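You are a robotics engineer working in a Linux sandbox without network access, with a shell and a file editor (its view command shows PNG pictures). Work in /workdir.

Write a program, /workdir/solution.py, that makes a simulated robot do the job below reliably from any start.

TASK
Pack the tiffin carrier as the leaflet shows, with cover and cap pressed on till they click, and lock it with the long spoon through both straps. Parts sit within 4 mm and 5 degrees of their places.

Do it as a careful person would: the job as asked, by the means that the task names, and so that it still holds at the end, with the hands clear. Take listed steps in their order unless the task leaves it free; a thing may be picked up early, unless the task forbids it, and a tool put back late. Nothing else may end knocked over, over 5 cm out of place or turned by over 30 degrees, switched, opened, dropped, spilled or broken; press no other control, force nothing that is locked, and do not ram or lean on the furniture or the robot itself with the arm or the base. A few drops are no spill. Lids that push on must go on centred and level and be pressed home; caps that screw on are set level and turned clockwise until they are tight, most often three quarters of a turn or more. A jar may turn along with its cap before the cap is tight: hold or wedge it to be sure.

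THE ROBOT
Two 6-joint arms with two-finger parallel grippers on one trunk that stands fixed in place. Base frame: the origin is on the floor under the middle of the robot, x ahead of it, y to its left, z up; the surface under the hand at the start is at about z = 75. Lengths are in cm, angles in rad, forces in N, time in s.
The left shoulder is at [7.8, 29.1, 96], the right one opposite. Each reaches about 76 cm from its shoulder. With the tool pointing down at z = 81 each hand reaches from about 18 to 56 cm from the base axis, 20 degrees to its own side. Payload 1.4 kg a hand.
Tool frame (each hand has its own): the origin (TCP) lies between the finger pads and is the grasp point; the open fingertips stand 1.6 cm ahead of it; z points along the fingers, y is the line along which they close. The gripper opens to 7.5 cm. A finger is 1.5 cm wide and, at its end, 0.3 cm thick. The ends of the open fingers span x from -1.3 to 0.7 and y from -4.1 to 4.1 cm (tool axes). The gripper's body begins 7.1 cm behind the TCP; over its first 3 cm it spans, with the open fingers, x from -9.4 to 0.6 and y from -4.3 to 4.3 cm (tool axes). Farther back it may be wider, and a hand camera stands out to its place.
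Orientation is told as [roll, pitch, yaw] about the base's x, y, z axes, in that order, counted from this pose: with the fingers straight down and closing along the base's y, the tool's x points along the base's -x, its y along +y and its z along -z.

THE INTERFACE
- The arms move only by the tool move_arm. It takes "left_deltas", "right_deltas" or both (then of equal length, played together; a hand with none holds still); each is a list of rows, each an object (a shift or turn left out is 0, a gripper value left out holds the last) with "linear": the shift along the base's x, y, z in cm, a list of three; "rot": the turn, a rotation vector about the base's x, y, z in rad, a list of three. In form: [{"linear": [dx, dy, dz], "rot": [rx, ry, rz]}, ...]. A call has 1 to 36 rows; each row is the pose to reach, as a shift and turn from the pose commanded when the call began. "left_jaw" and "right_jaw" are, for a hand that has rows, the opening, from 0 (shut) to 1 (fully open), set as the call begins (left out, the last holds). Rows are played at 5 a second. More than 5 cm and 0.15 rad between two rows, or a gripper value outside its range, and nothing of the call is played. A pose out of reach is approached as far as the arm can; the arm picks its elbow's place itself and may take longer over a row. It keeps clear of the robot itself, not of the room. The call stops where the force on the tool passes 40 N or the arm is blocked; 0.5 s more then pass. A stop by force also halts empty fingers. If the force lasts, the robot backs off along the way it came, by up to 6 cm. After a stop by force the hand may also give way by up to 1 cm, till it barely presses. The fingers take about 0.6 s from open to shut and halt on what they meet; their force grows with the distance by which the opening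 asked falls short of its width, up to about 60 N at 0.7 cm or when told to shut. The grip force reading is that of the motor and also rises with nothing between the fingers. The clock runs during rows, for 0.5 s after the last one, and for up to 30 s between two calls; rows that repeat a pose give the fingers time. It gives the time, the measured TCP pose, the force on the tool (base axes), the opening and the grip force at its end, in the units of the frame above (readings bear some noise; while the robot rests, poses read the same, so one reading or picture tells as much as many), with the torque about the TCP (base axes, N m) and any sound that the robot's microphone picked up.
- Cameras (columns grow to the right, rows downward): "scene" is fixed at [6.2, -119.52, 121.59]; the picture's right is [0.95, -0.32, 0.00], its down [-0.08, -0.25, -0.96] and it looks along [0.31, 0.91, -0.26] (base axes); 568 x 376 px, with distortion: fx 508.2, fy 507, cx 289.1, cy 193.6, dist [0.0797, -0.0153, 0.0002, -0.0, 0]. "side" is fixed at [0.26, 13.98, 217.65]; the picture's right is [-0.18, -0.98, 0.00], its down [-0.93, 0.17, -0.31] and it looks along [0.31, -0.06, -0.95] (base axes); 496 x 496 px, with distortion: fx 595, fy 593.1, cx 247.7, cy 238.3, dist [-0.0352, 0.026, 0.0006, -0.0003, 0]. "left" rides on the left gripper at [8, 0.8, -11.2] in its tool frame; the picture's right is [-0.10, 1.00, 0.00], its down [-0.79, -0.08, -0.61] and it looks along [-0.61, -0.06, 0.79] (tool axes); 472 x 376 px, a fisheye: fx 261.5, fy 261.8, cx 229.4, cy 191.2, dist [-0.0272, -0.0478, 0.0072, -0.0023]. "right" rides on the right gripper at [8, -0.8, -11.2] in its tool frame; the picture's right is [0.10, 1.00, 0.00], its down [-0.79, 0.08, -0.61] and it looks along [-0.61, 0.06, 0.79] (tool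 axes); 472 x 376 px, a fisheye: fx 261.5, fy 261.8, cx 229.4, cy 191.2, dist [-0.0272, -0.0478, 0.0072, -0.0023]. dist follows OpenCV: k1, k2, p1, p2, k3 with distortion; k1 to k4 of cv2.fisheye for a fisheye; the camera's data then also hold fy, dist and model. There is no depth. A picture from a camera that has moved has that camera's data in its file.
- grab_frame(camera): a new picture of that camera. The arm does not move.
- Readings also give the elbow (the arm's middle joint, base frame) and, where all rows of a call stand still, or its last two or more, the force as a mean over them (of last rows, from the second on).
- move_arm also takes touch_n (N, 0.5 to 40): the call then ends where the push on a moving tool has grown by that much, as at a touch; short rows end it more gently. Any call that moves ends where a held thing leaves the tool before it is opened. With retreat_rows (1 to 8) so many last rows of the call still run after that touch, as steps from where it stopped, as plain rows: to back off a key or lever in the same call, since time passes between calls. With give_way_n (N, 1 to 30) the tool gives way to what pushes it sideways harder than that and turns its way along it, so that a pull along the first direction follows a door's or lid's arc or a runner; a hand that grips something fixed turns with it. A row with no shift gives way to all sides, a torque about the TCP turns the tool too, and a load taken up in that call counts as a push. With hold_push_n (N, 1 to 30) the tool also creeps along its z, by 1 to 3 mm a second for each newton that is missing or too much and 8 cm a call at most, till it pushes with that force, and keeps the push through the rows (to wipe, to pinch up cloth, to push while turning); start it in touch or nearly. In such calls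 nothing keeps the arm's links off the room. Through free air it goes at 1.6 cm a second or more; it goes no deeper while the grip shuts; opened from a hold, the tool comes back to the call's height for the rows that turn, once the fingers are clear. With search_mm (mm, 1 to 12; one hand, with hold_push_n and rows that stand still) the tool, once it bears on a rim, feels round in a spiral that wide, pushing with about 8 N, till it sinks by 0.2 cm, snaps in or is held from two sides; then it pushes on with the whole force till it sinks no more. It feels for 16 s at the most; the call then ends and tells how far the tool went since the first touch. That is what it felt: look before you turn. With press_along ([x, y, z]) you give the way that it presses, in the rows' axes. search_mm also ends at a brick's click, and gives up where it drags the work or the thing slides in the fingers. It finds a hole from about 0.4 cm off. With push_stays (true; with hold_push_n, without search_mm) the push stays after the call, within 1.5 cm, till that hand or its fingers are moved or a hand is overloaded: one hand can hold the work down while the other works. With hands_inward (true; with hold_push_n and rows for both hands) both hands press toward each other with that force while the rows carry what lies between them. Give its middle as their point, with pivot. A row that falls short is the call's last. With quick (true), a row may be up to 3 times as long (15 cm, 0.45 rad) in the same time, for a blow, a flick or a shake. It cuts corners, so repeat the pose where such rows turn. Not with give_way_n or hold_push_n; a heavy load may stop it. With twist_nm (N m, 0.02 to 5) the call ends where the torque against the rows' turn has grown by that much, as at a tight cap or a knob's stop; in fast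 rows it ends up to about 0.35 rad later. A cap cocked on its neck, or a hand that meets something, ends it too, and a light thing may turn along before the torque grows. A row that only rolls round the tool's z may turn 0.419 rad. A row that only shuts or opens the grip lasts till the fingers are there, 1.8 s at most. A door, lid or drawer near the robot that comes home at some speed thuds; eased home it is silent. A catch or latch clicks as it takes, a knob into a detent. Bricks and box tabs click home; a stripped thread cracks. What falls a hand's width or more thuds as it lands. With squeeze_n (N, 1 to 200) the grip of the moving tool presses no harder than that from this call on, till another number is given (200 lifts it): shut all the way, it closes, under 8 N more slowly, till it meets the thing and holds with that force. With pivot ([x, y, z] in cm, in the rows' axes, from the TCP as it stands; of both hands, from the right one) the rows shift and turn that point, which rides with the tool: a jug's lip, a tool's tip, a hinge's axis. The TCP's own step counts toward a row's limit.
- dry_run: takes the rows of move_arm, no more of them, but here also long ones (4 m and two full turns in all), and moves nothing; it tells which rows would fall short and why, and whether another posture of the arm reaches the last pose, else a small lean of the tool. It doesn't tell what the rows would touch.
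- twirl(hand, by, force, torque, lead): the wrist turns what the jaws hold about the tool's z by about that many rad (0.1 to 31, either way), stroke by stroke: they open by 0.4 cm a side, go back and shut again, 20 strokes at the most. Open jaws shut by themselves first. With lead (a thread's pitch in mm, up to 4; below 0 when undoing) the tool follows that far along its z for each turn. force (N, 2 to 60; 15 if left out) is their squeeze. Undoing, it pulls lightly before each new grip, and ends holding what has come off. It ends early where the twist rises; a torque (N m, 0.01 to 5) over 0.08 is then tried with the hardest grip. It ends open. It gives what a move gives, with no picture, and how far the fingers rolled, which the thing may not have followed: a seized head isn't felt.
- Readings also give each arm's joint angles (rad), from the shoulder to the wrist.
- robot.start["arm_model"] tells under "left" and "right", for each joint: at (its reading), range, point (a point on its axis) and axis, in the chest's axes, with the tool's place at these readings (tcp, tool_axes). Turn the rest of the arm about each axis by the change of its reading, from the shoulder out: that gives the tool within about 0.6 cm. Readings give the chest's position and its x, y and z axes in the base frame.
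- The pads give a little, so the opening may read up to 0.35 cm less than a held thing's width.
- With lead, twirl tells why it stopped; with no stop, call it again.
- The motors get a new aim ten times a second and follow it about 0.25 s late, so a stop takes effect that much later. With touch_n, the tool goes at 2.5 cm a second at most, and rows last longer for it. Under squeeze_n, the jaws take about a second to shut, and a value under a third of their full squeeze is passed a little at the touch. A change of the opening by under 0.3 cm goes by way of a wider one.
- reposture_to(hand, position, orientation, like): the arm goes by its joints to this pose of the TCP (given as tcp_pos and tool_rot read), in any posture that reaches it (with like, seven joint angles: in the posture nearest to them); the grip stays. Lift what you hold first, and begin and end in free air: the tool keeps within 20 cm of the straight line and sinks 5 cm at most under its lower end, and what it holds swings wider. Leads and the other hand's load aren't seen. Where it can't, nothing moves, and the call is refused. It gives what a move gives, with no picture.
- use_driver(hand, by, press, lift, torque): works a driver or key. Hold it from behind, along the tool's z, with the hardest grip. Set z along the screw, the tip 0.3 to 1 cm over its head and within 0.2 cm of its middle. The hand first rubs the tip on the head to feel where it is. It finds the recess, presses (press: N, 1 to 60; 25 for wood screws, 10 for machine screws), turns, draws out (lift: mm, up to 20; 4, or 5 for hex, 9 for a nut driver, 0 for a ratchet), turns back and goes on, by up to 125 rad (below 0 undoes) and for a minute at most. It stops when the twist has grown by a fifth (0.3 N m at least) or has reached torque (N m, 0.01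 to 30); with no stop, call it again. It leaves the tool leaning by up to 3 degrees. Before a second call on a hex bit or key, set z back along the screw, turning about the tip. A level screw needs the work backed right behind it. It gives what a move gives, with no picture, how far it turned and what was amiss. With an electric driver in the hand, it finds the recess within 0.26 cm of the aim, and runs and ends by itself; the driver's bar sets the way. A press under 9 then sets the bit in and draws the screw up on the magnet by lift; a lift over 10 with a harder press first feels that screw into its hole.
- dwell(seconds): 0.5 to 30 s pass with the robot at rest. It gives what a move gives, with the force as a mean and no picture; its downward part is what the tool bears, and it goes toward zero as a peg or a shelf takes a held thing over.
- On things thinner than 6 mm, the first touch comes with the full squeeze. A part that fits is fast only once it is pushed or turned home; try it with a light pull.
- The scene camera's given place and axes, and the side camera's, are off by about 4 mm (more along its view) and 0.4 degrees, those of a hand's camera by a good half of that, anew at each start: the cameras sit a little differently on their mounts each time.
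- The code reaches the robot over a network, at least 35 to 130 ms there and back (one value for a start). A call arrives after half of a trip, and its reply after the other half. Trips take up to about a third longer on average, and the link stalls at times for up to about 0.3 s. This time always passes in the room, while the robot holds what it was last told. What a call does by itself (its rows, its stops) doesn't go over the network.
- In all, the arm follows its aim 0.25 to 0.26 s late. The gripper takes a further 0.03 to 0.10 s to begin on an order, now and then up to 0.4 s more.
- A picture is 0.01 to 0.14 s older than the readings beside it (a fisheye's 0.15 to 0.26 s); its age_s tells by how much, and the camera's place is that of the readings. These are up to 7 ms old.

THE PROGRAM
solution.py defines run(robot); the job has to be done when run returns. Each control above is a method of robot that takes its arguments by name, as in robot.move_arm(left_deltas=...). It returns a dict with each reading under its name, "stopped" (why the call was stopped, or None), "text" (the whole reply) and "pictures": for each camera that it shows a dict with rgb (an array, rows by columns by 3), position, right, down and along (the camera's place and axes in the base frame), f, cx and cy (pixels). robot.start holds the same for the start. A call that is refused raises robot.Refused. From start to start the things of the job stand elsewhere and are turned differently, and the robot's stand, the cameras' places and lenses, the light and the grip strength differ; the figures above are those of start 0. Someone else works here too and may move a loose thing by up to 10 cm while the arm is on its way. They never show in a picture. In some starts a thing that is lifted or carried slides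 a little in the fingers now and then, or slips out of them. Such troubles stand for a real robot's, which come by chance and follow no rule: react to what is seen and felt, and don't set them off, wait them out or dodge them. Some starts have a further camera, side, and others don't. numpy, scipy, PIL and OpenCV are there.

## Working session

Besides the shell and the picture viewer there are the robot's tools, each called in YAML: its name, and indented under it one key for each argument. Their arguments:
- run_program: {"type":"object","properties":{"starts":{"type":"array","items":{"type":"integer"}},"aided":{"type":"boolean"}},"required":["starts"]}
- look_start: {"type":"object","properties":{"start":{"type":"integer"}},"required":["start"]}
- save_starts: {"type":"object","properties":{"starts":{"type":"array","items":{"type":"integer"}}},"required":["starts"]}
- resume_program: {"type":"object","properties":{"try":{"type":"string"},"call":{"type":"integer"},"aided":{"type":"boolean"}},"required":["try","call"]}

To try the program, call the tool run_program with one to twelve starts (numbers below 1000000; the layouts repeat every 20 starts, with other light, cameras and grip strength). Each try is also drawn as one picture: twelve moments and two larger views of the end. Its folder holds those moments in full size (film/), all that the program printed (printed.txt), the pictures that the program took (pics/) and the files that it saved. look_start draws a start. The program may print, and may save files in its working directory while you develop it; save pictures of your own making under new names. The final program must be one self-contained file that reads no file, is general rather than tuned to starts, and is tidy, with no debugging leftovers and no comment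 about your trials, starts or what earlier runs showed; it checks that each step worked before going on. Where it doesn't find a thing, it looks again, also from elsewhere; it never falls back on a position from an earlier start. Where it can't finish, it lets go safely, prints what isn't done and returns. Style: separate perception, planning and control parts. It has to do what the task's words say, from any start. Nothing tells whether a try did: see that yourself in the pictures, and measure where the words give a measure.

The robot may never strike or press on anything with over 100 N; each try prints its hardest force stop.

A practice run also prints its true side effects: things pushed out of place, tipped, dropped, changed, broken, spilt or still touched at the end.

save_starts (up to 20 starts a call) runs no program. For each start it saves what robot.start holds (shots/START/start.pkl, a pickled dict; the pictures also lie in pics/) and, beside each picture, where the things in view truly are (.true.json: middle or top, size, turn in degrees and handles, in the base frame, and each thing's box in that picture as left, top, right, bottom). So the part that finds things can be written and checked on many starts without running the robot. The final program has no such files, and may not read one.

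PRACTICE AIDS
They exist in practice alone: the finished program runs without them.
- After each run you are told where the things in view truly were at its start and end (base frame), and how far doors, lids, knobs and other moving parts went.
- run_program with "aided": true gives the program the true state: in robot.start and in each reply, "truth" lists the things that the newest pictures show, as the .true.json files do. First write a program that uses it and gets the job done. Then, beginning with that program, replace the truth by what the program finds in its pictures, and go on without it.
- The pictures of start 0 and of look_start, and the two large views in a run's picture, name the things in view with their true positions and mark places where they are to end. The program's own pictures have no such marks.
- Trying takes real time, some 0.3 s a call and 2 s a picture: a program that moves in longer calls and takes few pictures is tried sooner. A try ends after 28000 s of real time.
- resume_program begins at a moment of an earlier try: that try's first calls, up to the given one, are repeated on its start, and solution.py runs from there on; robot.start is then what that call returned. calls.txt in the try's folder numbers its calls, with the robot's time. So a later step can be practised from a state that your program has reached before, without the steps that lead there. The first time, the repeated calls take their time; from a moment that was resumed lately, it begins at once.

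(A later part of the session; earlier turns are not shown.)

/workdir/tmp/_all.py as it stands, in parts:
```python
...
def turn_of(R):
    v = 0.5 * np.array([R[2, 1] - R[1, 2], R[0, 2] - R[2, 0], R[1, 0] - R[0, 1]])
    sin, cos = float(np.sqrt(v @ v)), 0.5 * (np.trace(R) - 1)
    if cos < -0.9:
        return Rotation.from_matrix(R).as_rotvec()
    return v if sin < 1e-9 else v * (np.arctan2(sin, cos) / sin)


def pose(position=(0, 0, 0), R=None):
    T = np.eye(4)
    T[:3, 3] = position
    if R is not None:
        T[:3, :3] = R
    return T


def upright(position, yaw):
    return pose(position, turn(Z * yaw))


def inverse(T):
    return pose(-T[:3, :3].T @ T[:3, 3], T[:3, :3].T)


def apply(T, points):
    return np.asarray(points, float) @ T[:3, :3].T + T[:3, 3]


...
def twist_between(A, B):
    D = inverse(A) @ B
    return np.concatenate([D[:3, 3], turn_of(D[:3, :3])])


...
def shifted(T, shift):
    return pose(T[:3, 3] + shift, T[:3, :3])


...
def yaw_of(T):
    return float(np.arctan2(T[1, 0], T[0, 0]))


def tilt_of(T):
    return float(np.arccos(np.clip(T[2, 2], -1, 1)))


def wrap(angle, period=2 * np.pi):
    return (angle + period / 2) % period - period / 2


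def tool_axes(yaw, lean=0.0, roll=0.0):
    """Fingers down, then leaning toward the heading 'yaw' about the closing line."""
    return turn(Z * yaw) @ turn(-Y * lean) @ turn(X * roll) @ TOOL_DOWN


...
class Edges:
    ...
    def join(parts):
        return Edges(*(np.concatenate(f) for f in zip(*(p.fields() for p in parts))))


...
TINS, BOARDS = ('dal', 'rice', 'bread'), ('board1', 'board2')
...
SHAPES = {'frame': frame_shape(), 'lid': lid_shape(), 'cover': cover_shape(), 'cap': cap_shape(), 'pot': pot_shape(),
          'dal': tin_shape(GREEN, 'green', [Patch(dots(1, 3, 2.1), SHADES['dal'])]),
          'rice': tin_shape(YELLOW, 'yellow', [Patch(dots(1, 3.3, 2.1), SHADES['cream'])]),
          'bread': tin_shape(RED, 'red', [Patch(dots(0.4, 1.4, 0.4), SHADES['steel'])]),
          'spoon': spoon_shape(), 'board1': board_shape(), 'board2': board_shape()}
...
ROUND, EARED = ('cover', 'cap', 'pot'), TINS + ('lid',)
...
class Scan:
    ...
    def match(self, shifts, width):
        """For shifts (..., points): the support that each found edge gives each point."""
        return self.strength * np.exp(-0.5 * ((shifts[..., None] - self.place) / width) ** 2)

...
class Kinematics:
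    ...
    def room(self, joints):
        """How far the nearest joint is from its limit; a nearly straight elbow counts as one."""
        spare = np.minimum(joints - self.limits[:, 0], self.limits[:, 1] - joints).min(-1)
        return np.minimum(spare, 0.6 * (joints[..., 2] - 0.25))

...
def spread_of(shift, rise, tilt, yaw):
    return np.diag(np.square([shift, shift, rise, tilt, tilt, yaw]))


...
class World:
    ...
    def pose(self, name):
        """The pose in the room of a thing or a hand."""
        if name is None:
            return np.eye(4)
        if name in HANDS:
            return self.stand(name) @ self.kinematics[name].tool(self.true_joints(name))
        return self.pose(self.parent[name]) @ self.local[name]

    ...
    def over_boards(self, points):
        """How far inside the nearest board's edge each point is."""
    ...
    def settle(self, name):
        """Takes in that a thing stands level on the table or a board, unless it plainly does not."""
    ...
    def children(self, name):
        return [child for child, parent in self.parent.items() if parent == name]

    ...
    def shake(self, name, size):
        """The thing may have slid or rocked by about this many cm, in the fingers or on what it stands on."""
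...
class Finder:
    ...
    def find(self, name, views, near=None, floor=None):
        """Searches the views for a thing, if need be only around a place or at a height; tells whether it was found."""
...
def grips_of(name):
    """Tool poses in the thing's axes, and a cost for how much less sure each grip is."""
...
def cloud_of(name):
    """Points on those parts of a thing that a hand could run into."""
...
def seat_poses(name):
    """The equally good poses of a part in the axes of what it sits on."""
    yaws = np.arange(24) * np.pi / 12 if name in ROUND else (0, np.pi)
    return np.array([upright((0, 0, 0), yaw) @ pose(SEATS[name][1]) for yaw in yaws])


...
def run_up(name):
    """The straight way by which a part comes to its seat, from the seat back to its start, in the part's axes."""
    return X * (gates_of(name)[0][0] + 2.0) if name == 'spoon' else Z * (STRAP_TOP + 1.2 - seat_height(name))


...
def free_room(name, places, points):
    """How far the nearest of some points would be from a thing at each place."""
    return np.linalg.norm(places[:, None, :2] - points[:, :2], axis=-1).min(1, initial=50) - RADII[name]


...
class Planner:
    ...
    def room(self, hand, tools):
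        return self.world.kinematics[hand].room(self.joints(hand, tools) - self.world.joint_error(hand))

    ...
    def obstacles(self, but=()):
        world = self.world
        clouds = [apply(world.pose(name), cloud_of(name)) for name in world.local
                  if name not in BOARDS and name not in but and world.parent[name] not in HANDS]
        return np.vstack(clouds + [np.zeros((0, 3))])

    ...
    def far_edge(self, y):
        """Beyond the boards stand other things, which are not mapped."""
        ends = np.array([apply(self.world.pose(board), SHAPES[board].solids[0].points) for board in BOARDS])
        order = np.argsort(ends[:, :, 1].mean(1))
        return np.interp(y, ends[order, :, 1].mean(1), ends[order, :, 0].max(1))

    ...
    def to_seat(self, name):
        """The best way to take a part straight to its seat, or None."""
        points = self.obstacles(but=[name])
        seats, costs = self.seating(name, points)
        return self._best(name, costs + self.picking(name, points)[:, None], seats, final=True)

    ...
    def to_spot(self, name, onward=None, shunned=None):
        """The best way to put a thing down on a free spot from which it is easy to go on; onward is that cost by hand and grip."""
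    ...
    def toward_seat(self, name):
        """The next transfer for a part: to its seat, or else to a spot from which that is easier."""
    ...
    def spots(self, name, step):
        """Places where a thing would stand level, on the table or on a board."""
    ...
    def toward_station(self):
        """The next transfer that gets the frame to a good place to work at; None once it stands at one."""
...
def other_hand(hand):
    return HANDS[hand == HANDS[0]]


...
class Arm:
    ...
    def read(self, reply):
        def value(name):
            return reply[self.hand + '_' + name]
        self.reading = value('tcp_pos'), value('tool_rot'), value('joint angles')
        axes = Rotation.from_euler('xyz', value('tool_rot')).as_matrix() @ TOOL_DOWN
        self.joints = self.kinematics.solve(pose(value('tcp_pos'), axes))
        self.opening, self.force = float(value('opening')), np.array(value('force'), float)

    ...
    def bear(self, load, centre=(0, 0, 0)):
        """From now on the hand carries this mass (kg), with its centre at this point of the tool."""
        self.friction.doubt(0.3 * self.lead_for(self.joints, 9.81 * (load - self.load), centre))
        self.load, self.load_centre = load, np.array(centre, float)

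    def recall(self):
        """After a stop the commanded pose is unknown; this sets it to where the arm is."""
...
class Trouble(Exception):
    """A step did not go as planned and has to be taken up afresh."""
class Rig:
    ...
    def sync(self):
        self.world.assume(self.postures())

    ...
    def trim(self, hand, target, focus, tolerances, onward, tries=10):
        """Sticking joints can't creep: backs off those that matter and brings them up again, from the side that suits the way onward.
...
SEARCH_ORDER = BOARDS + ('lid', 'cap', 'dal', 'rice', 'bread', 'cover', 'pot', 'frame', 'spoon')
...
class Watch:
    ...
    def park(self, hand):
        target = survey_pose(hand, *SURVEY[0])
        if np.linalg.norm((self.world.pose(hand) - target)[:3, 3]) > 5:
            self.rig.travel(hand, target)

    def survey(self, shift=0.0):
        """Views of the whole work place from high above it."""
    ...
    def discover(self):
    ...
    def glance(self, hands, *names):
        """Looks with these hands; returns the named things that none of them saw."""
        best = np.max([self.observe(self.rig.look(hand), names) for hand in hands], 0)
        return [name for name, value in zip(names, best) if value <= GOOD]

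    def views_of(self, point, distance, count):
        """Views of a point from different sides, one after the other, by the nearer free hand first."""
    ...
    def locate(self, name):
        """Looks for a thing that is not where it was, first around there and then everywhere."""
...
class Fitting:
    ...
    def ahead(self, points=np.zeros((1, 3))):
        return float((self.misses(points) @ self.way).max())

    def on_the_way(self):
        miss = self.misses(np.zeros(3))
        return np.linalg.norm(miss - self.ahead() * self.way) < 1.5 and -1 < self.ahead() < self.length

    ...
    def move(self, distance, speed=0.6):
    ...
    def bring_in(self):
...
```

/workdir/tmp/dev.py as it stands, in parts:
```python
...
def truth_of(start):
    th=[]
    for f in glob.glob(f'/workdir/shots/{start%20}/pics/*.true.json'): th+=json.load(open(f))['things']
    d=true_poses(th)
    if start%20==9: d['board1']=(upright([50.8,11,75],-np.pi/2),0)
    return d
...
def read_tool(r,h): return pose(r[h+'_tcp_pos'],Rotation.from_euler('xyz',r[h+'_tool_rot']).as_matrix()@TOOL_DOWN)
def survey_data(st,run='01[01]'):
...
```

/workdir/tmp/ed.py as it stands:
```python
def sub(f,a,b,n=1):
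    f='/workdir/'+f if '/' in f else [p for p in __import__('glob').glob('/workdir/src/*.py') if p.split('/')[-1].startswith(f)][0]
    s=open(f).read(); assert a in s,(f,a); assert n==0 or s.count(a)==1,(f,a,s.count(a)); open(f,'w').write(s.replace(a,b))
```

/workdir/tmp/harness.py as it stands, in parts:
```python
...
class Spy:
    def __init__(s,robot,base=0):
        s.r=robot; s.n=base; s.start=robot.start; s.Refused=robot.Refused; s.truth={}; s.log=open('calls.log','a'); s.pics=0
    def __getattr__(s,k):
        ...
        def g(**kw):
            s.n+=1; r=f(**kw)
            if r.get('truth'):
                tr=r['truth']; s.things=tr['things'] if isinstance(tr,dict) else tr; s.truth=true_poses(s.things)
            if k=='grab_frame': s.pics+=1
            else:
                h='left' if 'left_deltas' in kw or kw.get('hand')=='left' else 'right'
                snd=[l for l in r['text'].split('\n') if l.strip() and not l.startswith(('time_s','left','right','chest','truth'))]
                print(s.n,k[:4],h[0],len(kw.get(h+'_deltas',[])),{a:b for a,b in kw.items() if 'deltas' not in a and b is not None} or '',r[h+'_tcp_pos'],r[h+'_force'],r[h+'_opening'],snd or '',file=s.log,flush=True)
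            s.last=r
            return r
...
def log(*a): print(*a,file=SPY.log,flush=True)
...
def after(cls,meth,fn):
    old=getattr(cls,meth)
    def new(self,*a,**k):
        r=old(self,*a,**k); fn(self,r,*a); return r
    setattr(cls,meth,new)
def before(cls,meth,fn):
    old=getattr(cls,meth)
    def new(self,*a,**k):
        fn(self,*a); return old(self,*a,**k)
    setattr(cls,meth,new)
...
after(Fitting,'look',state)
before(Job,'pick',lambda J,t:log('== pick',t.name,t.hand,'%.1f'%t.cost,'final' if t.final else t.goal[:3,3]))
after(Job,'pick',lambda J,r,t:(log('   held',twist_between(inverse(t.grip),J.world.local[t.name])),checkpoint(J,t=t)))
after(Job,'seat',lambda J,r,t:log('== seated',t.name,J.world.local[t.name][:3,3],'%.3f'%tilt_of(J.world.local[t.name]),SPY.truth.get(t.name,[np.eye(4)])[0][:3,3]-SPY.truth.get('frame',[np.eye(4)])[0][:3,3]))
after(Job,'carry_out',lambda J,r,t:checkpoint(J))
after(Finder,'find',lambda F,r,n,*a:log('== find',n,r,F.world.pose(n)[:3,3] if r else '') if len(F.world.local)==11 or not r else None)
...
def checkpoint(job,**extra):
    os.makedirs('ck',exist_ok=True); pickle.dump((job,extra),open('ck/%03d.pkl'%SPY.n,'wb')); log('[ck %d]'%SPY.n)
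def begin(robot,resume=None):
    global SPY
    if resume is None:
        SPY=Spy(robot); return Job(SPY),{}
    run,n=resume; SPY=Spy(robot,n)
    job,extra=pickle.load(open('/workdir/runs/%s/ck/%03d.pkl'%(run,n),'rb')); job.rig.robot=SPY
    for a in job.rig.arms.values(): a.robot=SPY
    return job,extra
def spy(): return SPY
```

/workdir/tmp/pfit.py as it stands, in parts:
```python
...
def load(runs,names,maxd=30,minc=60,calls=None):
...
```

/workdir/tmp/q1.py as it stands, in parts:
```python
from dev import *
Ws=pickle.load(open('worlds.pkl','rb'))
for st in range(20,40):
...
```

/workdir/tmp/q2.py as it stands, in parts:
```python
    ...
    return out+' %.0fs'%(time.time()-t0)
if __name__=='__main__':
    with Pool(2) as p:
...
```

```bash
cd /workdir && export OMP_NUM_THREADS=1 OPENBLAS_NUM_THREADS=1 && python - <<'E'
import sys; sys.path.insert(0,'/workdir/tmp')
from ed import sub
sub('i_','''    def far_edge(self, y):
        """Beyond the boards stand other things, which are not mapped."""
        ends = np.array([apply(self.world.pose(board), SHAPES[board].solids[0].points) for board in BOARDS])
        order = np.argsort(ends[:, :, 1].mean(1))
        return np.interp(y, ends[order, :, 1].mean(1), ends[order, :, 0].max(1))

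    def trespass(self, points):
        beyond = points[..., 0] - self.far_edge(points[..., 1]) - 1 - 0.4''','''    def trespass(self, points):
        """Beyond the boards stand other things, which are not mapped."""
        beyond = self.world.beyond_boards(points) - 1 - 0.4''')
sub('i_','(places[:, 0] < self.far_edge(places[:, 1]) - radius - 1)]','(world.beyond_boards(places) < -radius - 1)]')
sub('f_','''    def rest_height(self''','''    def beyond_boards(self, points):
        """How far each point is beyond the far edges of the boards."""
        ends = np.array([apply(self.local[board], SHAPES[board].solids[0].points) for board in BOARDS])
        order = np.argsort(ends[:, :, 1].mean(1))
        return points[..., 0] - np.interp(points[..., 1], ends[order, :, 1].mean(1), ends[order, :, 0].max(1))

    def rest_height(self''')
sub('g_','''        if near is not None:
            return allowed & (np.linalg.norm(places[..., :2] - near[:2], axis=-1) < 20)
        return allowed & (world.over_boards(places) > 0) if name == 'spoon' else allowed
''','''        if name in BOARDS:
            return allowed
        if near is not None:
            return (np.linalg.norm(places[..., :2] - near[:2], axis=-1) < 20) & (world.beyond_boards(places) < 7)
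        return allowed & (world.over_boards(places) > 0 if name == 'spoon' else world.beyond_boards(places) < 4.5)
''')
E
cat > tmp/s3.py <<'E'
from dev import *
from multiprocessing import Pool
_t=Finder._test; EV=[]
def test(self,trial,name,*a):
    e=_t(self,trial,name,*a); EV.append((e,trial.pose(name)[:3,3])); return e
Finder._test=test
def one(st):
    W,views=survey_data(st); tr=truth_of(st); F=Finder(W); s='%d'%st; t=time.time()
    for n in SEARCH_ORDER:
        EV.clear(); ok=F.find(n,views)
        if not ok: s+=' %s MISSING'%n; continue
        p=W.pose(n)[:3,3]; ri=[e for e,q in EV if np.linalg.norm(q-p)>3]
        s+=' %s %.1f'%(n[:3],max(e for e,q in EV))+('(%.1f)'%max(ri) if ri and max(ri)>0.1 and n not in BOARDS else '')
    if 'board2' in W.local and W.local['board1'][1,3]<W.local['board2'][1,3]: tr['board1'],tr['board2']=tr['board2'],tr['board1']
    s+=' %.0fs'%(time.time()-t)
    for n in W.local:
        T=W.pose(n); d=(T-tr[n][0])[:3,3]; dy=0 if n in ROUND else wrap(yaw_of(T)-yaw_of(tr[n][0]),2*np.pi if n=='spoon' else np.pi); dt=np.degrees(tilt_of(T))-tr[n][1]
        if np.linalg.norm(d)>0.8 or abs(dy)>0.06 or abs(dt)>3: s+='\n    BAD %s %s yaw %.2f tilt %.0f/%.0f'%(n,d,dy,np.degrees(tilt_of(T)),tr[n][1])
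    print(s,flush=True); return W
if __name__=='__main__':
  sts=[int(a) for a in sys.argv[1:]] or range(20,40)
  with Pool(2) as p: R=p.map(one,sts,1)
  if len(sts)==20: pickle.dump(dict(zip(sts,R)),open('worlds.pkl','wb'))
E
cd tmp && time python s3.py
```

```text
21 boa 2.9 boa 2.1 lid 1.9 cap 1.7 dal 2.3 ric 2.9 bre 1.9 cov 4.5 pot 3.0 fra 3.8 spo 2.9 23s
20 boa 3.1 boa 2.8 lid 2.4 cap 2.3 dal 2.2 ric 3.1 bre 1.1 cov 2.7 pot 1.7 fra 3.9 spo 3.3 24s
    BAD pot [ 0.46 -0.19 -0.03] yaw 0.00 tilt 4/0
22 boa 3.3 boa 2.9 lid 3.2 cap 1.9 dal 2.5 ric 3.2 bre 1.3 cov 4.1 pot 1.6(0.2) fra 3.9(1.1) spo 3.9(0.5) 25s
23 boa 2.8 boa 2.3 lid 2.2 cap 2.3 dal 2.8 ric 3.1 bre 1.0 cov 3.3 pot 0.8 fra 4.4(0.2) spo 3.6(2.0) 27s
24 boa 3.1 boa 2.4 lid 1.2 cap 3.2 dal 2.3 ric 2.6 bre 1.3 cov 4.4 pot 1.5 fra 4.0 spo 3.0(0.9) 28s
25 boa 3.5 boa 3.3 lid 2.3 cap 1.7 dal 2.8 ric 3.6 bre 2.1 cov 4.6 pot 1.4 fra 3.6(0.8) spo 3.4(2.1) 28s
26 boa 2.4 boa 2.5 lid 1.3 cap 1.2 dal 2.0 ric 2.3 bre 1.1 cov 2.9 pot 1.0 fra 3.5 spo 3.1(1.0) 26s
    BAD cap [ 0.2   0.09 -0.15] yaw 0.00 tilt 9/17
27 boa 3.5 boa 1.7 lid 1.6 cap 3.9 dal 2.0 ric 2.8 bre 2.0 cov 2.9 pot 1.8 fra 3.6 spo 2.2(1.7) 28s
28 boa 3.3 boa 2.4 lid 1.7 cap 3.3 dal 3.2 ric 2.9 bre 2.4 cov 4.2 pot 3.8(0.2) fra 4.2 spo 2.3(1.1) 24s
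29 boa 3.2 boa 1.8 lid 1.8 cap 2.8 dal 2.7 ric 3.2 bre 2.6 cov 3.2 pot 2.6(0.3) fra 3.9 spo 2.1(2.0) 24s
    BAD cap [ 0.31  0.06 -0.01] yaw 0.00 tilt 9/13
30 boa 2.4 boa 2.3 lid 1.4 cap 3.3 dal 3.2 ric 2.4 bre 2.4 cov 4.0 pot 2.3 fra 3.6(0.3) spo 2.6(2.2) 25s
31 boa 3.1 boa 1.2 lid 2.8 cap 1.6 dal 1.6 ric 2.5 bre 0.6 cov 4.0 pot 1.7 fra 3.7 spo 3.5(0.8) 27s
32 boa 3.4 boa 2.9 lid 2.6 cap 1.8 dal 2.4 ric 3.0 bre 1.5 cov 3.8 pot 1.6 fra 3.5 spo 3.2(1.8) 26s
33 boa 2.8 boa 2.0 lid 1.1 cap 3.3 dal 2.5 ric 3.1 bre 1.4 cov 4.2 pot 1.4 fra 3.5 spo 2.8(1.5) 30s
34 boa 3.3 boa 2.0 lid 1.5 cap 3.0 dal 2.3 ric 3.0 bre 2.2 cov 4.9 pot 2.9 fra 3.8 spo 2.3(1.0) 29s
35 boa 3.0 boa 2.8 lid 1.7 cap 3.7 dal 3.1 ric 3.1 bre 2.9 cov 4.4 pot 2.6 fra 4.2(0.4) spo 2.4(1.1) 24s
36 boa 2.8 boa 2.8 lid 2.2 cap 2.0 dal 2.6 ric 2.6 bre 2.2 cov 4.1 pot 1.7 fra 3.9 spo 2.9(2.0) 24s
37 boa 3.1 boa 1.9 lid 2.8 cap 3.0 dal 2.1 ric 2.8 bre 1.1 cov 4.0 pot 2.4 fra 4.2 spo 3.6 25s
38 boa 3.4 boa 2.7 lid 1.6 cap 3.1 dal 2.5 ric 2.9 bre 1.9 cov 2.6 pot 3.8 fra 3.9(0.5) spo 2.5(1.6) 27s
39 boa 3.0 boa 2.3 lid 2.6(0.2) cap 1.6 dal 1.7 ric 1.4 bre 0.7 cov 3.6(0.5) pot 2.2 fra 3.7 spo 3.4(1.0) 31s
    BAD cap [ 0.04  0.01 -0.14] yaw 0.00 tilt 4/0
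real	4m30.443s
user	8m39.942s
sys	0m2.765s
```

```bash
cd /workdir && export OMP_NUM_THREADS=1 OPENBLAS_NUM_THREADS=1 && cat > src/o_job.py <<'E'


# ======================================================================================
# The job.
# ======================================================================================

class Job:
    ATTEMPTS = 14

    def __init__(self, robot):
        self.rig = Rig(robot)
        self.world, self.planner, self.watch = self.rig.world, self.rig.planner, Watch(self.rig)
        self.hands = Handling(self.watch)
        self.todo, self.transfer = list(ORDER), None

    def run(self):
        try:
            self.watch.discover()
            self.persist(self.place_frame)
            while self.todo:
                self.persist(self.pack, self.todo[0])
                del self.todo[0]
            self.persist(self.inspect)
        except Trouble as trouble:
            print('Stopped:', trouble)
            self.let_go()
        print('Not done: ' + ', '.join(self.todo) if self.todo else 'The carrier is packed and locked.')

    def persist(self, step, *arguments):
        """Repeats a step till it reports that its aim is met, clearing up after each trouble."""
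        troubled = False
        for _ in range(self.ATTEMPTS):
            try:
                if troubled:
                    self.hands.recover()
                    troubled = False
                self.watch.catch_up()
                if step(*arguments):
                    return
            except Trouble as trouble:
                print('Taking it up again:', trouble)
                troubled = True
                if self.transfer:
                    self.planner.distrust(self.transfer)
                    self.transfer = None
        raise Trouble('too many attempts')

    def carry_out(self, transfer):
        self.transfer = transfer
        if transfer is None:
            raise Trouble('no way to go on was found')
        if self.world.parent[transfer.name] not in HANDS:
            self.hands.pick(transfer)
            if transfer.final:
                return
        if transfer.final:
            self.hands.seat(transfer)
        else:
            self.hands.set_down(transfer)
        self.transfer = None

    def place_frame(self):
        """Gets the frame to a place where all parts can be brought to it."""
        if self.transfer is None and 'frame' in self.hands.put_down and self.planner.stands_level('frame'):
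            return True
        transfer = self.planner.toward_station()
        if transfer is None and self.world.parent['frame'] is None:
            return True
        self.carry_out(transfer)
        return False

    def pack(self, name):
        if self.hands.is_home(name):
            return True
        self.carry_out(self.planner.toward_seat(name))
        return False

    def inspect(self):
        for hand in HANDS:
            self.watch.park(hand)
        self.todo = [name for name in ORDER if not self.hands.is_home(name)]
        return True

    def let_go(self):
        """Puts down whatever is held and takes both hands away."""
        for _ in range(3):
            try:
                self.hands.recover()
                for name in self.world.held():
                    self.carry_out(self.planner.to_spot(name))
                for hand in HANDS:
                    self.watch.park(hand)
                return
            except Trouble as trouble:
                print('While letting go:', trouble)


def run(robot):
    Job(robot).run()
E
cat > src/o_handling.py <<'E'


# ======================================================================================
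# Control 5: taking things up and putting them down.
# ======================================================================================

class Handling:
    def __init__(self, watch):
        self.watch, self.rig, self.world, self.planner = watch, watch.rig, watch.world, watch.planner
        self.fitting, self.clicked, self.put_down = None, set(), set()

    def confirm(self, hand, name):
        self.world.shake(name, 0.08)
        if self.watch.glance([hand], name):
            self.watch.lost.add(name)
            raise Trouble('the %s is not where it was' % name)

    def holds(self, hand, name):
        return max(0.12, WIDTHS[name] - 1.0) < self.rig.arms[hand].opening < WIDTHS[name] + 0.6

    def is_home(self, name):
        """Whether a part was last seen at its seat, and clicked if it has to."""
        if self.world.parent[name] != SEATS[name][0] or name in self.watch.lost or (name in PRESSED and name not in self.clicked):
            return False
        shift, turned = seat_error(name, self.world.local[name])
        return name in PRESSED or (shift < 0.36 and turned < 0.075)

    def pick(self, transfer):
        rig, world, name, hand, grip = self.rig, self.world, transfer.name, transfer.hand, transfer.grip

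        def above(height):
            return world.pose(name) @ pose(Z * height) @ grip
        self.watch.park(other_hand(hand))
        clear = cloud_of(name)[:, 2].max() - apply(grip, (0.7, 0, 1.6))[2] + 0.8
        top = max(self.planner.lift(name), clear + 1)
        rig.travel(hand, above(top), WIDTHS[name] + GRIP_SPARE)
        self.confirm(hand, name)
        for height in np.linspace(top, clear, int((top - clear) / 5.5) + 2)[1:]:
            rig.go(hand, above(height))
            self.confirm(hand, name)
        rig.trim(hand, above(clear), np.eye(4), (0.15, 0.1, 0.3, 0.03, 0.03, 0.02), -Z)
        rig.go(hand, above(0.9), 0.8)
        rig.go(hand, above(0), 0.5)
        rig.grip(hand, 0)
        if not self.holds(hand, name):
            self.watch.lost.add(name)
            raise Trouble('the fingers missed the %s' % name)
        loose = world.parent[name] is None
        world.attach(name, hand)
        world.shake(name, 0.15)
        rig.arms[hand].bear(MASSES[name], apply(world.local[name], Z))
        if loose:
            rig.go(hand, shifted(world.pose(hand), Z * (1.2 if name == 'frame' else 2.5)), 0.8)
        if self.watch.glance([hand], name):
            raise Trouble('the %s is not seen in the hand' % name)

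    def release(self, hand, name, parent):
        rig, world = self.rig, self.world
        world.attach(name, parent)
        rig.arms[hand].bear(0.0)
        rig.grip(hand, rig.arms[hand].opening + RELEASE_SPARE)
        world.shake(name, 0.1)

    def set_down(self, transfer):
        rig, world, name, hand = self.rig, self.world, transfer.name, transfer.hand

        def above(height):
            return shifted(transfer.goal, Z * height) @ inverse(world.local[name])
        rig.travel(hand, above(1.5))
        self.watch.glance([hand], name)
        if free_room(name, transfer.goal[None, :3, 3], self.planner.obstacles())[0] < 0.5:
            raise Trouble('the spot for the %s is no longer free' % name)
        rig.go(hand, above(0.3), 0.5)
        rig.arms[hand].bear(0.0)
        rig.go(hand, above(-0.3), 0.4, free=False)
        self.release(hand, name, None)
        self.put_down.add(name)
        rig.go(hand, shifted(world.pose(hand), Z * Planner.HOVER))
        self.confirm(hand, name)
        world.settle(name)

    def seat(self, transfer):
        self.fitting = Fitting(self.watch, transfer)
        self.fitting.bring_in()
        self.leave_seated()

    def leave_seated(self):
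        """Lets go of a part at its seat, draws the hand away and looks how the part sits."""
        fitting, self.fitting = self.fitting, None
        name, hand = fitting.name, fitting.hand
        if self.rig.arms[hand].clicked:
            self.clicked.add(name)
        self.release(hand, name, fitting.base)
        unseen = self.watch.glance(fitting.eyes, name, 'frame')
        self.rig.go(hand, shifted(self.world.pose(hand), Z * self.planner.lift(name)), 1.0)
        if name in self.watch.glance(fitting.eyes, name, 'frame') and name in unseen:
            self.watch.lost.add(name)

    def recover(self):
        """After a trouble: finds out what the hands still hold, and gets them up into free air."""
        rig, world = self.rig, self.world
        for hand in HANDS:
            rig.steady(hand)
            for name in world.children(hand):
                rig.grip(hand, 0)
                if not self.holds(hand, name):
                    rig.arms[hand].bear(0.0)
                    self.watch.fallen(name)
        fitting = self.fitting
        if fitting and world.parent[fitting.name] == fitting.hand:
            if fitting.name in PRESSED and rig.arms[fitting.hand].clicked:
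                self.leave_seated()
            else:
                fitting.withdraw()
        self.fitting = None
        for hand in HANDS:
            if not world.children(hand):
                rig.grip(hand, max(rig.arms[hand].opening, 1.5))
                rise = self.planner.headroom(hand)
                if rise > 0:
                    rig.go(hand, shifted(world.pose(hand), Z * rise), 1.0)
E
mv src/o_job.py src/p_job.py
python - <<'E'
import sys; sys.path.insert(0,'/workdir/tmp')
from ed import sub
sub('h_','''def seat_height(name):''','''def seat_error(name, local):
    """How far a part, posed in the axes of what it sits on, is shifted and turned from its seat."""
    miss = min((twist_between(seat, local) for seat in seat_poses(name)), key=lambda twist: np.linalg.norm(twist[3:]))
    return float(np.linalg.norm(miss[:3])), tilt_of(local) if name in ROUND else float(np.linalg.norm(miss[3:]))


def seat_height(name):''')
sub('f_','''    def attach(self''','''    def held(self):
        return [name for name, parent in self.parent.items() if parent in HANDS]

    def attach(self''')
sub('i_','''        self.world = world

    def joints''','''        self.world = world
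        self.doubts = {name: np.zeros((len(HANDS), len(grips_of(name)[1]))) for name in WIDTHS}

    def distrust(self, transfer):
        """Makes the grips that are like one that failed less attractive."""
        alike = np.linalg.norm((grips_of(transfer.name)[0] - transfer.grip)[:, :3, :3], axis=(1, 2)) < 0.4
        self.doubts[transfer.name][HANDS.index(transfer.hand)] += 0.6 * alike

    def joints''')
sub('i_','''        return grips, np.array([costs, costs])
''','''        return grips, costs + self.doubts[name]

    def lift(self, name):
        """How far straight up the fingers have to go from a thing to be clear."""
        return self.HOVER if self.world.parent[name] is None or name == 'spoon' else max(self.HOVER, run_up(name)[2])

    def headroom(self, hand):
        """How far an empty hand should rise to be above the things around it."""
        tool, points = self.world.pose(hand), self.obstacles()
        near = points[np.linalg.norm(points[:, :2] - tool[:2, 3], axis=1) < 7]
        rises = np.arange(0, near[:, 2].max(initial=TABLE + 3) + 3.5 - tool[2, 3], 0.5)
        return max((rise for rise in rises if self.room(hand, shifted(tool, Z * rise)) > 0.02), default=0.0)

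    def stands_level(self, name):
        return self.world.parent[name] is None and tilt_of(self.world.pose(name)) < 0.03
''')
sub('i_','self.world.pose(name)[None], Z * self.HOVER, GRIP_SPARE','self.world.pose(name)[None], Z * self.lift(name), GRIP_SPARE')
sub('i_','''        if world.parent['frame'] is None and tilt_of(stations[-1]) < 0.03 and (move is None or staying < move.cost + 2):''','''        if self.stands_level('frame') and (move is None or staying < move.cost + 2):''')
sub('i_','''        direct = self.to_seat(name)
        if self.world.parent[name] in HANDS or name == 'spoon' or (direct and direct.cost < 4):
            return direct
''','''        for other in set(self.world.held()) - {name}:
            return self.to_spot(other)
        direct = self.to_seat(name)
        if direct and (self.world.parent[name] is not None or name == 'spoon' or direct.cost < 4):
            return direct
''')
sub('i_','''        world, places = self.world, self.spots('frame', 2.0)
''','''        for other in set(self.world.held()) - {'frame'}:
            return self.to_spot(other)
        world, places = self.world, self.spots('frame', 2.0)
''')
sub('l_','''    def travel(self, hand, target, opening=None):
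        arm = self.arms[hand]
        if arm.astray:
            arm.recall()
            self.sync()
''','''    def steady(self, hand):
        if self.arms[hand].astray:
            self.arms[hand].recall()
            self.sync()

    def travel(self, hand, target, opening=None):
        arm = self.arms[hand]
        self.steady(hand)
''')
sub('n_','''    def post_lookout(self):''','''    def withdraw(self):
        if self.on_the_way():
            self.rig.go(self.hand, self.world.pose(self.hand) @ self.world.local[self.name] @ pose(self.way * (self.length - self.ahead()))
                        @ inverse(self.world.local[self.name]), 0.6, free=False)

    def post_lookout(self):''')
sub('m_','''    def locate(self, name):
        """Looks for a thing that is not where it was, first around there and then everywhere."""
        place, views = self.world.pose(name)[:3, 3], []
        for view in self.views_of(place, 28, 2):
            views.append(view)
            if self.finder.find(name, views, place):
                return self.lost.discard(name)
        for hand in HANDS:
            self.park(hand)
        if not self.finder.find(name, views + self.survey()):
            raise Trouble('the %s was not found' % name)
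        self.lost.discard(name)
''','''    def locate(self, name):
        """Looks for a thing that is not where it was, first around there and then everywhere; tells whether it was found."""
        place, views = self.world.pose(name)[:3, 3], []
        for view in self.views_of(place, 26, 3):
            views.append(view)
            if len(views) > 1 and self.finder.find(name, views, place):
                return True
        if not self.world.held():
            for hand in HANDS:
                self.park(hand)
            views += self.survey()
        return self.finder.find(name, views, place) or self.finder.find(name, views)

    def catch_up(self):
        """Finds the lost things again, the frame first; the loose ones can wait while a hand is full."""
        for name in sorted(self.lost, key=lambda name: name != 'frame'):
            if name == 'frame' or not self.world.held():
                if not self.locate(name):
                    raise Trouble('the %s was not found' % name)
                self.lost.discard(name)

    def fallen(self, name):
        """A thing has left the fingers and lies somewhere below."""
        place = self.world.pose(name)
        self.world.put(name, upright((*place[:2, 3], TABLE), yaw_of(place)), spread_of(3, 0.5, 0.2, 1))
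        self.lost.add(name)
''')
E
python - <<'E'
import re
s=open('/workdir/tmp/harness.py').read()
s=s.replace("before(Job,'pick'","before(Handling,'pick'").replace("after(Job,'pick',lambda J,r,t:(log('   held',twist_between(inverse(t.grip),J.world.local[t.name])),checkpoint(J,t=t)))","after(Handling,'pick',lambda J,r,t:(log('   held',twist_between(inverse(t.grip),J.world.local[t.name])),checkpoint(JOB,t=t)))")
s=s.replace("after(Job,'seat'","after(Handling,'seat'").replace("after(Job,'carry_out',lambda J,r,t:checkpoint(J))","after(Handling,'seat',lambda J,r,t:checkpoint(JOB))\nafter(Handling,'set_down',lambda J,r,t:checkpoint(JOB))\nafter(Watch,'discover',lambda J,r:checkpoint(JOB))\nbefore(Handling,'recover',lambda J:checkpoint(JOB))")
s=s.replace("""    global SPY
    if resume is None:
        SPY=Spy(robot); return Job(SPY),{}""","""    global SPY,JOB
    if resume is None:
        SPY=Spy(robot); JOB=Job(SPY); return JOB,{}""")
s=s.replace("    return job,extra\n","""    if not hasattr(job,'hands'):
        job.hands=Handling(job.watch); job.transfer=None; job.planner.__init__(job.world); job.todo=[n for n in ORDER if job.world.parent[n] in (None,)+HANDS]; job.hands.clicked={n for n in PRESSED if n not in job.todo}
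    JOB=job
    return job,extra
def go_on(job):
    job.watch.discover=lambda:None
    if len(job.todo)<len(ORDER) or job.world.parent['dal']: job.place_frame=lambda:True
    job.run()
_gs=lambda self:{k:v for k,v in self.__dict__.items() if k not in ('discover','place_frame')}
Job.__getstate__=_gs; Watch.__getstate__=_gs
""")
open('/workdir/tmp/harness.py','w').write(s)
E
cat > solution.py <<'E'
import sys; sys.path.insert(0,'/workdir/tmp')
from harness import *
def run(robot):
    job,_=begin(robot,('019_start23',171))
    job.world.put('pot',upright((24,29,75.8),0),spread_of(3,.5,.2,1)); job.watch.lost.add('pot')
    go_on(job)
E
python -c "
import sys; sys.path.insert(0,'tmp'); from harness import *"
```

```text
(no output)
```

resume_program:
  try: "019_start23"
  call: 171
  aided: true

```text
start 23: the program crashed; ended at 379 s after 8 calls; force stops 0; side effects: none; picture: runs/020_start23/film.png
truly, at the start (base frame, cm): carrier frame middle [42.2, 3.1, 82.6], turned -89.0 degrees; dal tin middle [40.1, 19.0, 77.8], turned 94.0 degrees; rice tin middle [31.3, -12.8, 77.8], turned -74.0 degrees; bread tin middle [30.1, 39.0, 77.8], turned -90.0 degrees; pickle pot middle [24.7, 28.9, 77.1], turned -159.0 degrees; carrier lid middle [31.3, -33.6, 77.8], turned 30.0 degrees; locking spoon middle [46.2, -21.3, 76.9], turned -84.0 degrees; dal cover middle [40.9, 33.3, 76.5], turned 178.0 degrees; pot cap middle [29.3, 3.8, 75.5], turned 52.0 degrees; second tiffin board middle [40.5, -24.0, 76.0], turned -84.0 degrees; first tiffin board middle [35.8, 31.0, 75.4], turned -90.0 degrees; tumbler middle [53.0, 19.5, 79.6], turned -90.0 degrees; teaspoon middle [49.5, 33.0, 75.7], turned -84.0 degrees; leaflet middle [66.0, -21.5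, 88.3], turned -90.0 degrees; toothpick holder middle [27.8, -46.1, 76.4], turned -46.0 degrees; mug middle [66.5, 17.5, 79.7], turned 110.0 degrees
truly, at the end (base frame, cm): carrier frame middle [42.1, 3.1, 82.6], turned -89.0 degrees; dal tin middle [42.0, 3.2, 77.4], turned 91.0 degrees; rice tin middle [42.0, 3.1, 81.4], turned -89.0 degrees; bread tin middle [42.0, 3.2, 85.4], turned 91.0 degrees; pickle pot middle [24.7, 28.9, 77.1], turned -159.0 degrees; carrier lid middle [31.3, -33.6, 77.8], turned 30.0 degrees; locking spoon middle [46.2, -21.3, 76.9], turned -84.0 degrees; dal cover middle [42.0, 3.2, 78.4], turned -91.0 degrees; pot cap middle [29.3, 3.8, 75.5], turned 52.0 degrees; first tiffin board middle [35.8, 31.0, 75.4], turned -90.0 degrees; holder cap middle [25.4, -48.4, 76.4], turned -49.0 degrees; toothpick holder middle [27.8, -46.1, 76.4], turned -46.0 degrees; teaspoon middle [49.5, 33.0, 75.7], turned -84.0 degrees; tumbler middle [53.0, 19.5, 79.6], turned -90.0 degrees; curry plate middle [29.6, -61.7, 76.4], turned -50.0 degrees; jug lid middle [48.2, -70.2, 97.0], turned 28.0 degrees
Traceback (most recent call last):
  File "solution.py", line 6, in run
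    go_on(job)
    ~~~~~^^^^^
  File "/workdir/tmp/harness.py", line 84, in go_on
    job.run()
    ~~~~~~~^^
  File "/workdir/tmp/_all.py", line 2256, in run
    self.persist(self.pack, self.todo[0])
    ~~~~~~~~~~~~^^^^^^^^^^^^^^^^^^^^^^^^^
  File "/workdir/tmp/_all.py", line 2273, in persist
    if step(*arguments):
       ~~~~^^^^^^^^^^^^
  File "/workdir/tmp/_all.py", line 2310, in pack
    self.carry_out(self.planner.toward_seat(name))
    ~~~~~~~~~~~~~~^^^^^^^^^^^^^^^^^^^^^^^^^^^^^^^^
  File "/workdir/tmp/_all.py", line 2288, in carry_out
    self.hands.pick(transfer)
    ~~~~~~~~~~~~~~~^^^^^^^^^^
  File "/workdir/tmp/harness.py", line 46, in new
    r=old(self,*a,**k); fn(self,r,*a); return r
  File "/workdir/tmp/harness.py", line 51, in new
    fn(self,*a); return old(self,*a,**k)
                        ~~~^^^^^^^^^^^^^
  File "/workdir/tmp/_all.py", line 2153, in pick
    rig.go(hand, above(height))
    ~~~~~~^^^^^^^^^^^^^^^^^^^^^
  File "/workdir/tmp/_all.py", line 1799, in go
    stopped = self.line(hand, target, speed, **options)
  File "/workdir/tmp/_all.py", line 1796, in line
    return self.play(hand, np.array([blend(start, target, s) for s in np.linspace(0, 1, 12)]), speed, **options)
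           ~~~~~~~~~^^^^^^^^^^^^^^^^^^^^^^^^^^^^^^^^^^^^^^^^^^^^^^^^^^^^^^^^^^^^^^^^^^^^^^^^^^^^^^^^^^^^^^^^^^^^
  File "/workdir/tmp/_all.py", line 1789, in play
    stopped = self._follow(hand, np.stack([np.interp(at, way, column) for column in links.T], -1), **options)
  File "/workdir/tmp/_all.py", line 1775, in _follow
    stopped = self.arms[hand].follow(links, self.world.errors[hand][World.PLAY], **options)
  File "/workdir/tmp/_all.py", line 1700, in follow
    stopped = self.send(commands + commands[-1:], **options)
  File "/workdir/tmp/_all.py", line 1673, in send
    reply = self.robot.move_arm(**options)
  File "/workdir/tmp/harness.py", line 9, in g
    s.n+=1; r=f(**kw)
              ~^^^^^^
Refused: row 1 steps farther than a row can; nothing moved
```

```bash
cd /workdir && cat runs/020_start23/calls.log | cut -c1-220; cat runs/020_start23/calls.txt | tail -8 | cut -c1-200
```

```text
172 move l 26  [23.77, 28.24, 90.11] [1.3, -0.4, 1.4] 1.28 
174 move l 15  [24.61, 28.45, 90.2] [0.4, 0.0, -0.5] 1.28 
== find pot True [24.72 28.92 76.02]
== pick pot left 0.9 final
176 move l 20 {'left_jaw': 0.7466666666666666} [24.66, 28.37, 88.6] [1.4, -0.5, 0.5] 5.57 
177 move l 20 {'left_jaw': 0.7466666666666666} [24.65, 28.32, 88.6] [0.8, 0.6, -0.1] 5.57 
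178 look l  pot 0.93/84/1 board1 0.93/42/3 board2 0.98/83/15 cap 0.97/74/2 dal 0.70/82/5 rice 0.84/72/3 bread 0.87/128/10 frame 0.89/146/5 spoon 0.90/114/0
171 364.9 s grab_frame
172 370.8 s move_arm
173 370.8 s grab_frame
174 374.4 s move_arm
175 374.5 s grab_frame
176 377.9 s move_arm
177 378.7 s move_arm
178 378.7 s grab_frame
```

```bash
cd /workdir && export OMP_NUM_THREADS=1 OPENBLAS_NUM_THREADS=1 && python - <<'E'
s=open('/workdir/tmp/harness.py').read()
s=s.replace("""not l.startswith(('time_s','left','right','chest','truth'))]""","""not re.match(r'(time_s|(left|right)_[a-z_ ]*|chest [a-z]*|truth):',l)]+([r['stopped']] if r.get('stopped') else [])""")
s=s.replace("r[h+'_opening'],snd","r[h+'_opening'],np.array(r[h+'_joint angles'])[[0,1,3,4,5,6]] if snd else '',snd")
open('/workdir/tmp/harness.py','w').write(s)
import sys; sys.path.insert(0,'/workdir/tmp')
from harness import *
job,_=pickle.load(open('/workdir/runs/019_start23/ck/171.pkl','rb'))
print(job.world.kinematics['left'].limits, job.world.kinematics['left'].base)
d=pickle.load(open('/workdir/runs/020_start23/dbg/178.pkl','rb')); print(d[6]['left'].joints)
E
```

```text
[[-3.02  2.58]
 [-1.54  2.06]
 [-0.2   2.81]
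 [-1.3   1.78]
 [-1.54  1.54]
 [-2.06  2.06]] [ 6.02 29.99 95.99]
[-0.07 -0.3   2.2   1.03  0.01 -0.05]
```

resume_program:
  try: "019_start23"
  call: 171

```text
start 23: the program crashed; ended at 379 s after 7 calls; force stops 0; side effects: none; picture: runs/021_start23/film.png
truly, at the start (base frame, cm): carrier frame middle [42.2, 3.1, 82.6], turned -89.0 degrees; dal tin middle [40.1, 19.0, 77.8], turned 94.0 degrees; rice tin middle [31.3, -12.8, 77.8], turned -74.0 degrees; bread tin middle [30.1, 39.0, 77.8], turned -90.0 degrees; pickle pot middle [24.7, 28.9, 77.1], turned -159.0 degrees; carrier lid middle [31.3, -33.6, 77.8], turned 30.0 degrees; locking spoon middle [46.2, -21.3, 76.9], turned -84.0 degrees; dal cover middle [40.9, 33.3, 76.5], turned 178.0 degrees; pot cap middle [29.3, 3.8, 75.5], turned 52.0 degrees; second tiffin board middle [40.5, -24.0, 76.0], turned -84.0 degrees; first tiffin board middle [35.8, 31.0, 75.4], turned -90.0 degrees; tumbler middle [53.0, 19.5, 79.6], turned -90.0 degrees; teaspoon middle [49.5, 33.0, 75.7], turned -84.0 degrees; leaflet middle [66.0, -21.5, 88.3], turned -90.0 degrees; toothpick holder middle [27.8, -46.1, 76.4], turned -46.0 degrees; mug middle [66.5, 17.5, 79.7], turned 110.0 degrees
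truly, at the end (base frame, cm): carrier frame middle [42.1, 3.1, 82.6], turned -89.0 degrees; dal tin middle [42.0, 3.2, 77.4], turned 91.0 degrees; rice tin middle [42.0, 3.1, 81.4], turned -89.0 degrees; bread tin middle [42.0, 3.2, 85.4], turned 91.0 degrees; pickle pot middle [24.7, 28.9, 77.1], turned -159.0 degrees; carrier lid middle [31.3, -33.6, 77.8], turned 30.0 degrees; locking spoon middle [46.2, -21.3, 76.9], turned -84.0 degrees; pot cap middle [29.3, 3.8, 75.5], turned 52.0 degrees; first tiffin board middle [35.8, 31.0, 75.4], turned -90.0 degrees; holder cap middle [25.4, -48.4, 76.4], turned -49.0 degrees; toothpick holder middle [27.8, -46.1, 76.4], turned -46.0 degrees; teaspoon middle [49.5, 33.0, 75.7], turned -84.0 degrees; tumbler middle [53.0, 19.5, 79.6], turned -90.0 degrees; curry plate middle [29.6, -61.7, 76.4], turned -50.0 degrees; jug lid middle [48.2, -70.2, 97.0], turned 28.0 degrees; water jug middle [46.0, -71.4, 85.9], turned 28.0 degrees
Traceback (most recent call last):
  File "solution.py", line 6, in run
    go_on(job)
    ~~~~~^^^^^
  File "/workdir/tmp/harness.py", line 84, in go_on
    job.run()
    ~~~~~~~^^
  File "/workdir/tmp/_all.py", line 2256, in run
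    self.persist(self.pack, self.todo[0])
    ~~~~~~~~~~~~^^^^^^^^^^^^^^^^^^^^^^^^^
  File "/workdir/tmp/_all.py", line 2273, in persist
    if step(*arguments):
       ~~~~^^^^^^^^^^^^
  File "/workdir/tmp/_all.py", line 2310, in pack
    self.carry_out(self.planner.toward_seat(name))
    ~~~~~~~~~~~~~~^^^^^^^^^^^^^^^^^^^^^^^^^^^^^^^^
  File "/workdir/tmp/_all.py", line 2288, in carry_out
    self.hands.pick(transfer)
    ~~~~~~~~~~~~~~~^^^^^^^^^^
  File "/workdir/tmp/harness.py", line 46, in new
    r=old(self,*a,**k); fn(self,r,*a); return r
  File "/workdir/tmp/harness.py", line 51, in new
    fn(self,*a); return old(self,*a,**k)
                        ~~~^^^^^^^^^^^^^
  File "/workdir/tmp/_all.py", line 2151, in pick
    self.confirm(hand, name)
    ~~~~~~~~~~~~^^^^^^^^^^^^
  File "/workdir/tmp/_all.py", line 2128, in confirm
    if self.watch.glance([hand], name):
       ~~~~~~~~~~~~~~~~~^^^^^^^^^^^^^^
  File "/workdir/tmp/_all.py", line 1946, in glance
    best = np.max([self.observe(self.rig.look(hand), names) for hand in hands], 0)
                   ~~~~~~~~~~~~^^^^^^^^^^^^^^^^^^^^^^^^^^^^
  File "/workdir/tmp/harness.py", line 37, in observe
    pickle.dump((view.hand,view.picture.data,{n:(f.relative,f.scan.edges.points,f.hits) for n,f in fits.items()},{n:W.pose(n) for n in list(W.local)+list(HANDS)},W.camera(view.hand),getattr(SPY,'things',None),view.postures),open('dbg/%03d.pkl'%SPY.n,'wb'))
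    ~~~~~~~~~~~^^^^^^^^^^^^^^^^^^^^^^^^^^^^^^^^^^^^^^^^^^^^^^^^^^^^^^^^^^^^^^^^^^^^^^^^^^^^^^^^^^^^^^^^^^^^^^^^^^^^^^^^^^^^^^^^^^^^^^^^^^^^^^^^^^^^^^^^^^^^^^^^^^^^^^^^^^^^^^^^^^^^^^^^^^^^^^^^^^^^^^^^^^^^^^^^^^^^^^^^^^^^^^^^^^^^^^^^^^^^^^^^^^^^^^^^^^^^^^^^^
AttributeError: Can't get local object 'Spy.__getattr__.<locals>.g'
```

```bash
cd /workdir && cat runs/021_start23/calls.log | cut -c1-420
```

```text
172 move l 26  [23.8, 28.24, 90.13] [0.0, -0.1, -0.2] 1.28 [ 0.08 -0.29  2.37  0.92  1.56  0.05] ["left joints allow a turn about the tool's z of: [2.269, -2.094]"]
174 move l 15  [24.6, 28.46, 90.18] [-0.2, -0.2, -0.8] 1.28 [-0.04 -0.28  2.37  0.95  1.63  0.84] ["left joints allow a turn about the tool's z of: [3.316, -1.222]"]
== find pot True [24.73 28.91 76.01]
== pick pot left 0.9 final
176 move l 20 {'left_jaw': 0.7466666666666666} [24.56, 28.37, 88.59] [0.9, -0.3, 0.3] 5.57 [ 0.07 -0.3   2.44  0.79  1.57  0.07] ["left hand out of reach, approached as far as the arm can: row 13 (row 13: the arm would meet the robot's body; short by 0.2 cm and 0.087 rad)", "left joints allow a turn about the tool's z of: [2.269, -2.094]"]
177 move l 20 {'left_jaw': 0.7466666666666666} [24.56, 28.36, 88.59] [0.6, 0.3, -0.6] 5.57 [ 0.07 -0.3   2.44  0.79  1.57  0.07] ["left hand out of reach, approached as far as the arm can: row 1 (row 1: the arm would meet the robot's body; short by 0.5 cm and 0.052 rad)", "left joints allow a turn about the tool's z of: [2.269, -2.094]"]
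178 look l  pot 0.95/84/1 board1 0.92/41/4 board2 0.97/81/16 cap 0.97/74/2 dal 0.72/95/6 rice 0.87/77/3 bread 0.85/132/9 frame 0.87/163/5 spoon 0.91/103/0
```

```bash
cd /workdir && sed -i "s/s.log=open('calls.log','a'); s.pics=0/s.log=open('calls.log','a'); s.pics=0; s.things=None/" tmp/harness.py && python - <<'E'
s=open('/workdir/tmp/harness.py').read()
s=s.replace("""r'(time_s|(left|right)_[a-z_ ]*|chest [a-z]*|truth):',l)]""","""r'(time_s|(left|right)_[a-z_ ]*|chest [a-z]*|truth|\\w+ joints allow.*of):',l)]""")
open('/workdir/tmp/harness.py','w').write(s)
E
cat > solution.py <<'E'
import sys; sys.path.insert(0,'/workdir/tmp')
from dev import *
def run(robot):
    S=robot.start; K=Kinematics(S,'left'); T0=read_tool(S,'left'); out=[]
    def row(T): return {'linear':(T[:3,3]-T0[:3,3]).tolist(),'rot':turn_of(T[:3,:3]@T0[:3,:3].T).tolist()}
    cases=[(0.0,z,yaw,lean) for z in (78,83,88,93,98,103) for yaw in (0,0.25,0.5,0.9,1.5,-0.5) for lean in (-0.2,0,0.2,0.45,0.75)]
    cases+=[(b,z,yaw,lean) for b in (-1.1,-0.7,0.7) for z in (80,90,102) for yaw in (0,0.9,-0.9) for lean in (0,0.45)]
    for b,z,yaw,lean in cases:
        d=np.array([np.cos(b),np.sin(b),0]); R=tool_axes(b+yaw,lean); foot=K.base*(1,1,0)+Z*z
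        A,B=pose(foot+d*34,R),pose(foot+d*8,R)
        try: r=robot.dry_run(left_deltas=[row(A),row(B)]); t=r['text']
        except robot.Refused as e: t='REF '+str(e)
        out.append(((b,z,yaw,lean),A,B,t))
    pickle.dump((K,out),open('dry.pkl','wb'))
    print(out[0][3][:600])
E
```

```text
(no output)
```

run_program:
  starts: [0]

```text
start 0: the program ran to its end; ended at 8 s after 234 calls; force stops 0; side effects: none; picture: runs/022_start0/film.png
truly, at the start (base frame, cm): carrier frame middle [47.6, 3.5, 82.6], turned -116.0 degrees; dal tin middle [33.0, 21.8, 77.8], turned -93.0 degrees; rice tin middle [32.0, -16.4, 77.8], turned -171.0 degrees; bread tin middle [32.5, 36.7, 77.8], turned 92.0 degrees; pickle pot middle [45.6, 44.7, 77.1], turned 26.0 degrees; carrier lid middle [33.6, -33.9, 77.8], turned 73.0 degrees; locking spoon middle [48.0, -21.5, 76.9], turned -90.0 degrees; dal cover middle [33.1, 2.6, 75.7], turned 23.0 degrees; pot cap middle [42.5, 33.5, 76.3], turned -20.0 degrees; first tiffin board middle [39.2, 29.5, 75.4], turned -93.0 degrees; second tiffin board middle [42.0, -23.5, 76.0], turned -90.0 degrees; tumbler middle [58.0, 19.5, 79.6], turned -90.0 degrees; teaspoon middle [54.5, 33.0, 75.7], turned -84.0 degrees
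truly, at the end (base frame, cm): carrier frame middle [47.6, 3.5, 82.6], turned -116.0 degrees; dal tin middle [33.0, 21.8, 77.8], turned -93.0 degrees; rice tin middle [32.0, -16.4, 77.8], turned -171.0 degrees; bread tin middle [32.5, 36.7, 77.8], turned 92.0 degrees; pickle pot middle [45.6, 44.7, 77.1], turned 26.0 degrees; carrier lid middle [33.6, -33.9, 77.8], turned 73.0 degrees; locking spoon middle [48.0, -21.5, 76.9], turned -90.0 degrees; dal cover middle [33.1, 2.6, 75.7], turned 23.0 degrees; pot cap middle [42.5, 33.5, 76.3], turned -20.0 degrees; first tiffin board middle [39.2, 29.5, 75.4], turned -93.0 degrees; second tiffin board middle [42.0, -23.5, 76.0], turned -90.0 degrees; tumbler middle [58.0, 19.5, 79.6], turned -90.0 degrees; teaspoon middle [54.5, 33.0, 75.7], turned -84.0 degrees
left hand would fall short: row 2 (row 2: the arm would meet the robot's body; short by 4.7 cm and 0.0 rad; no clear posture reaches the last pose from here)
```

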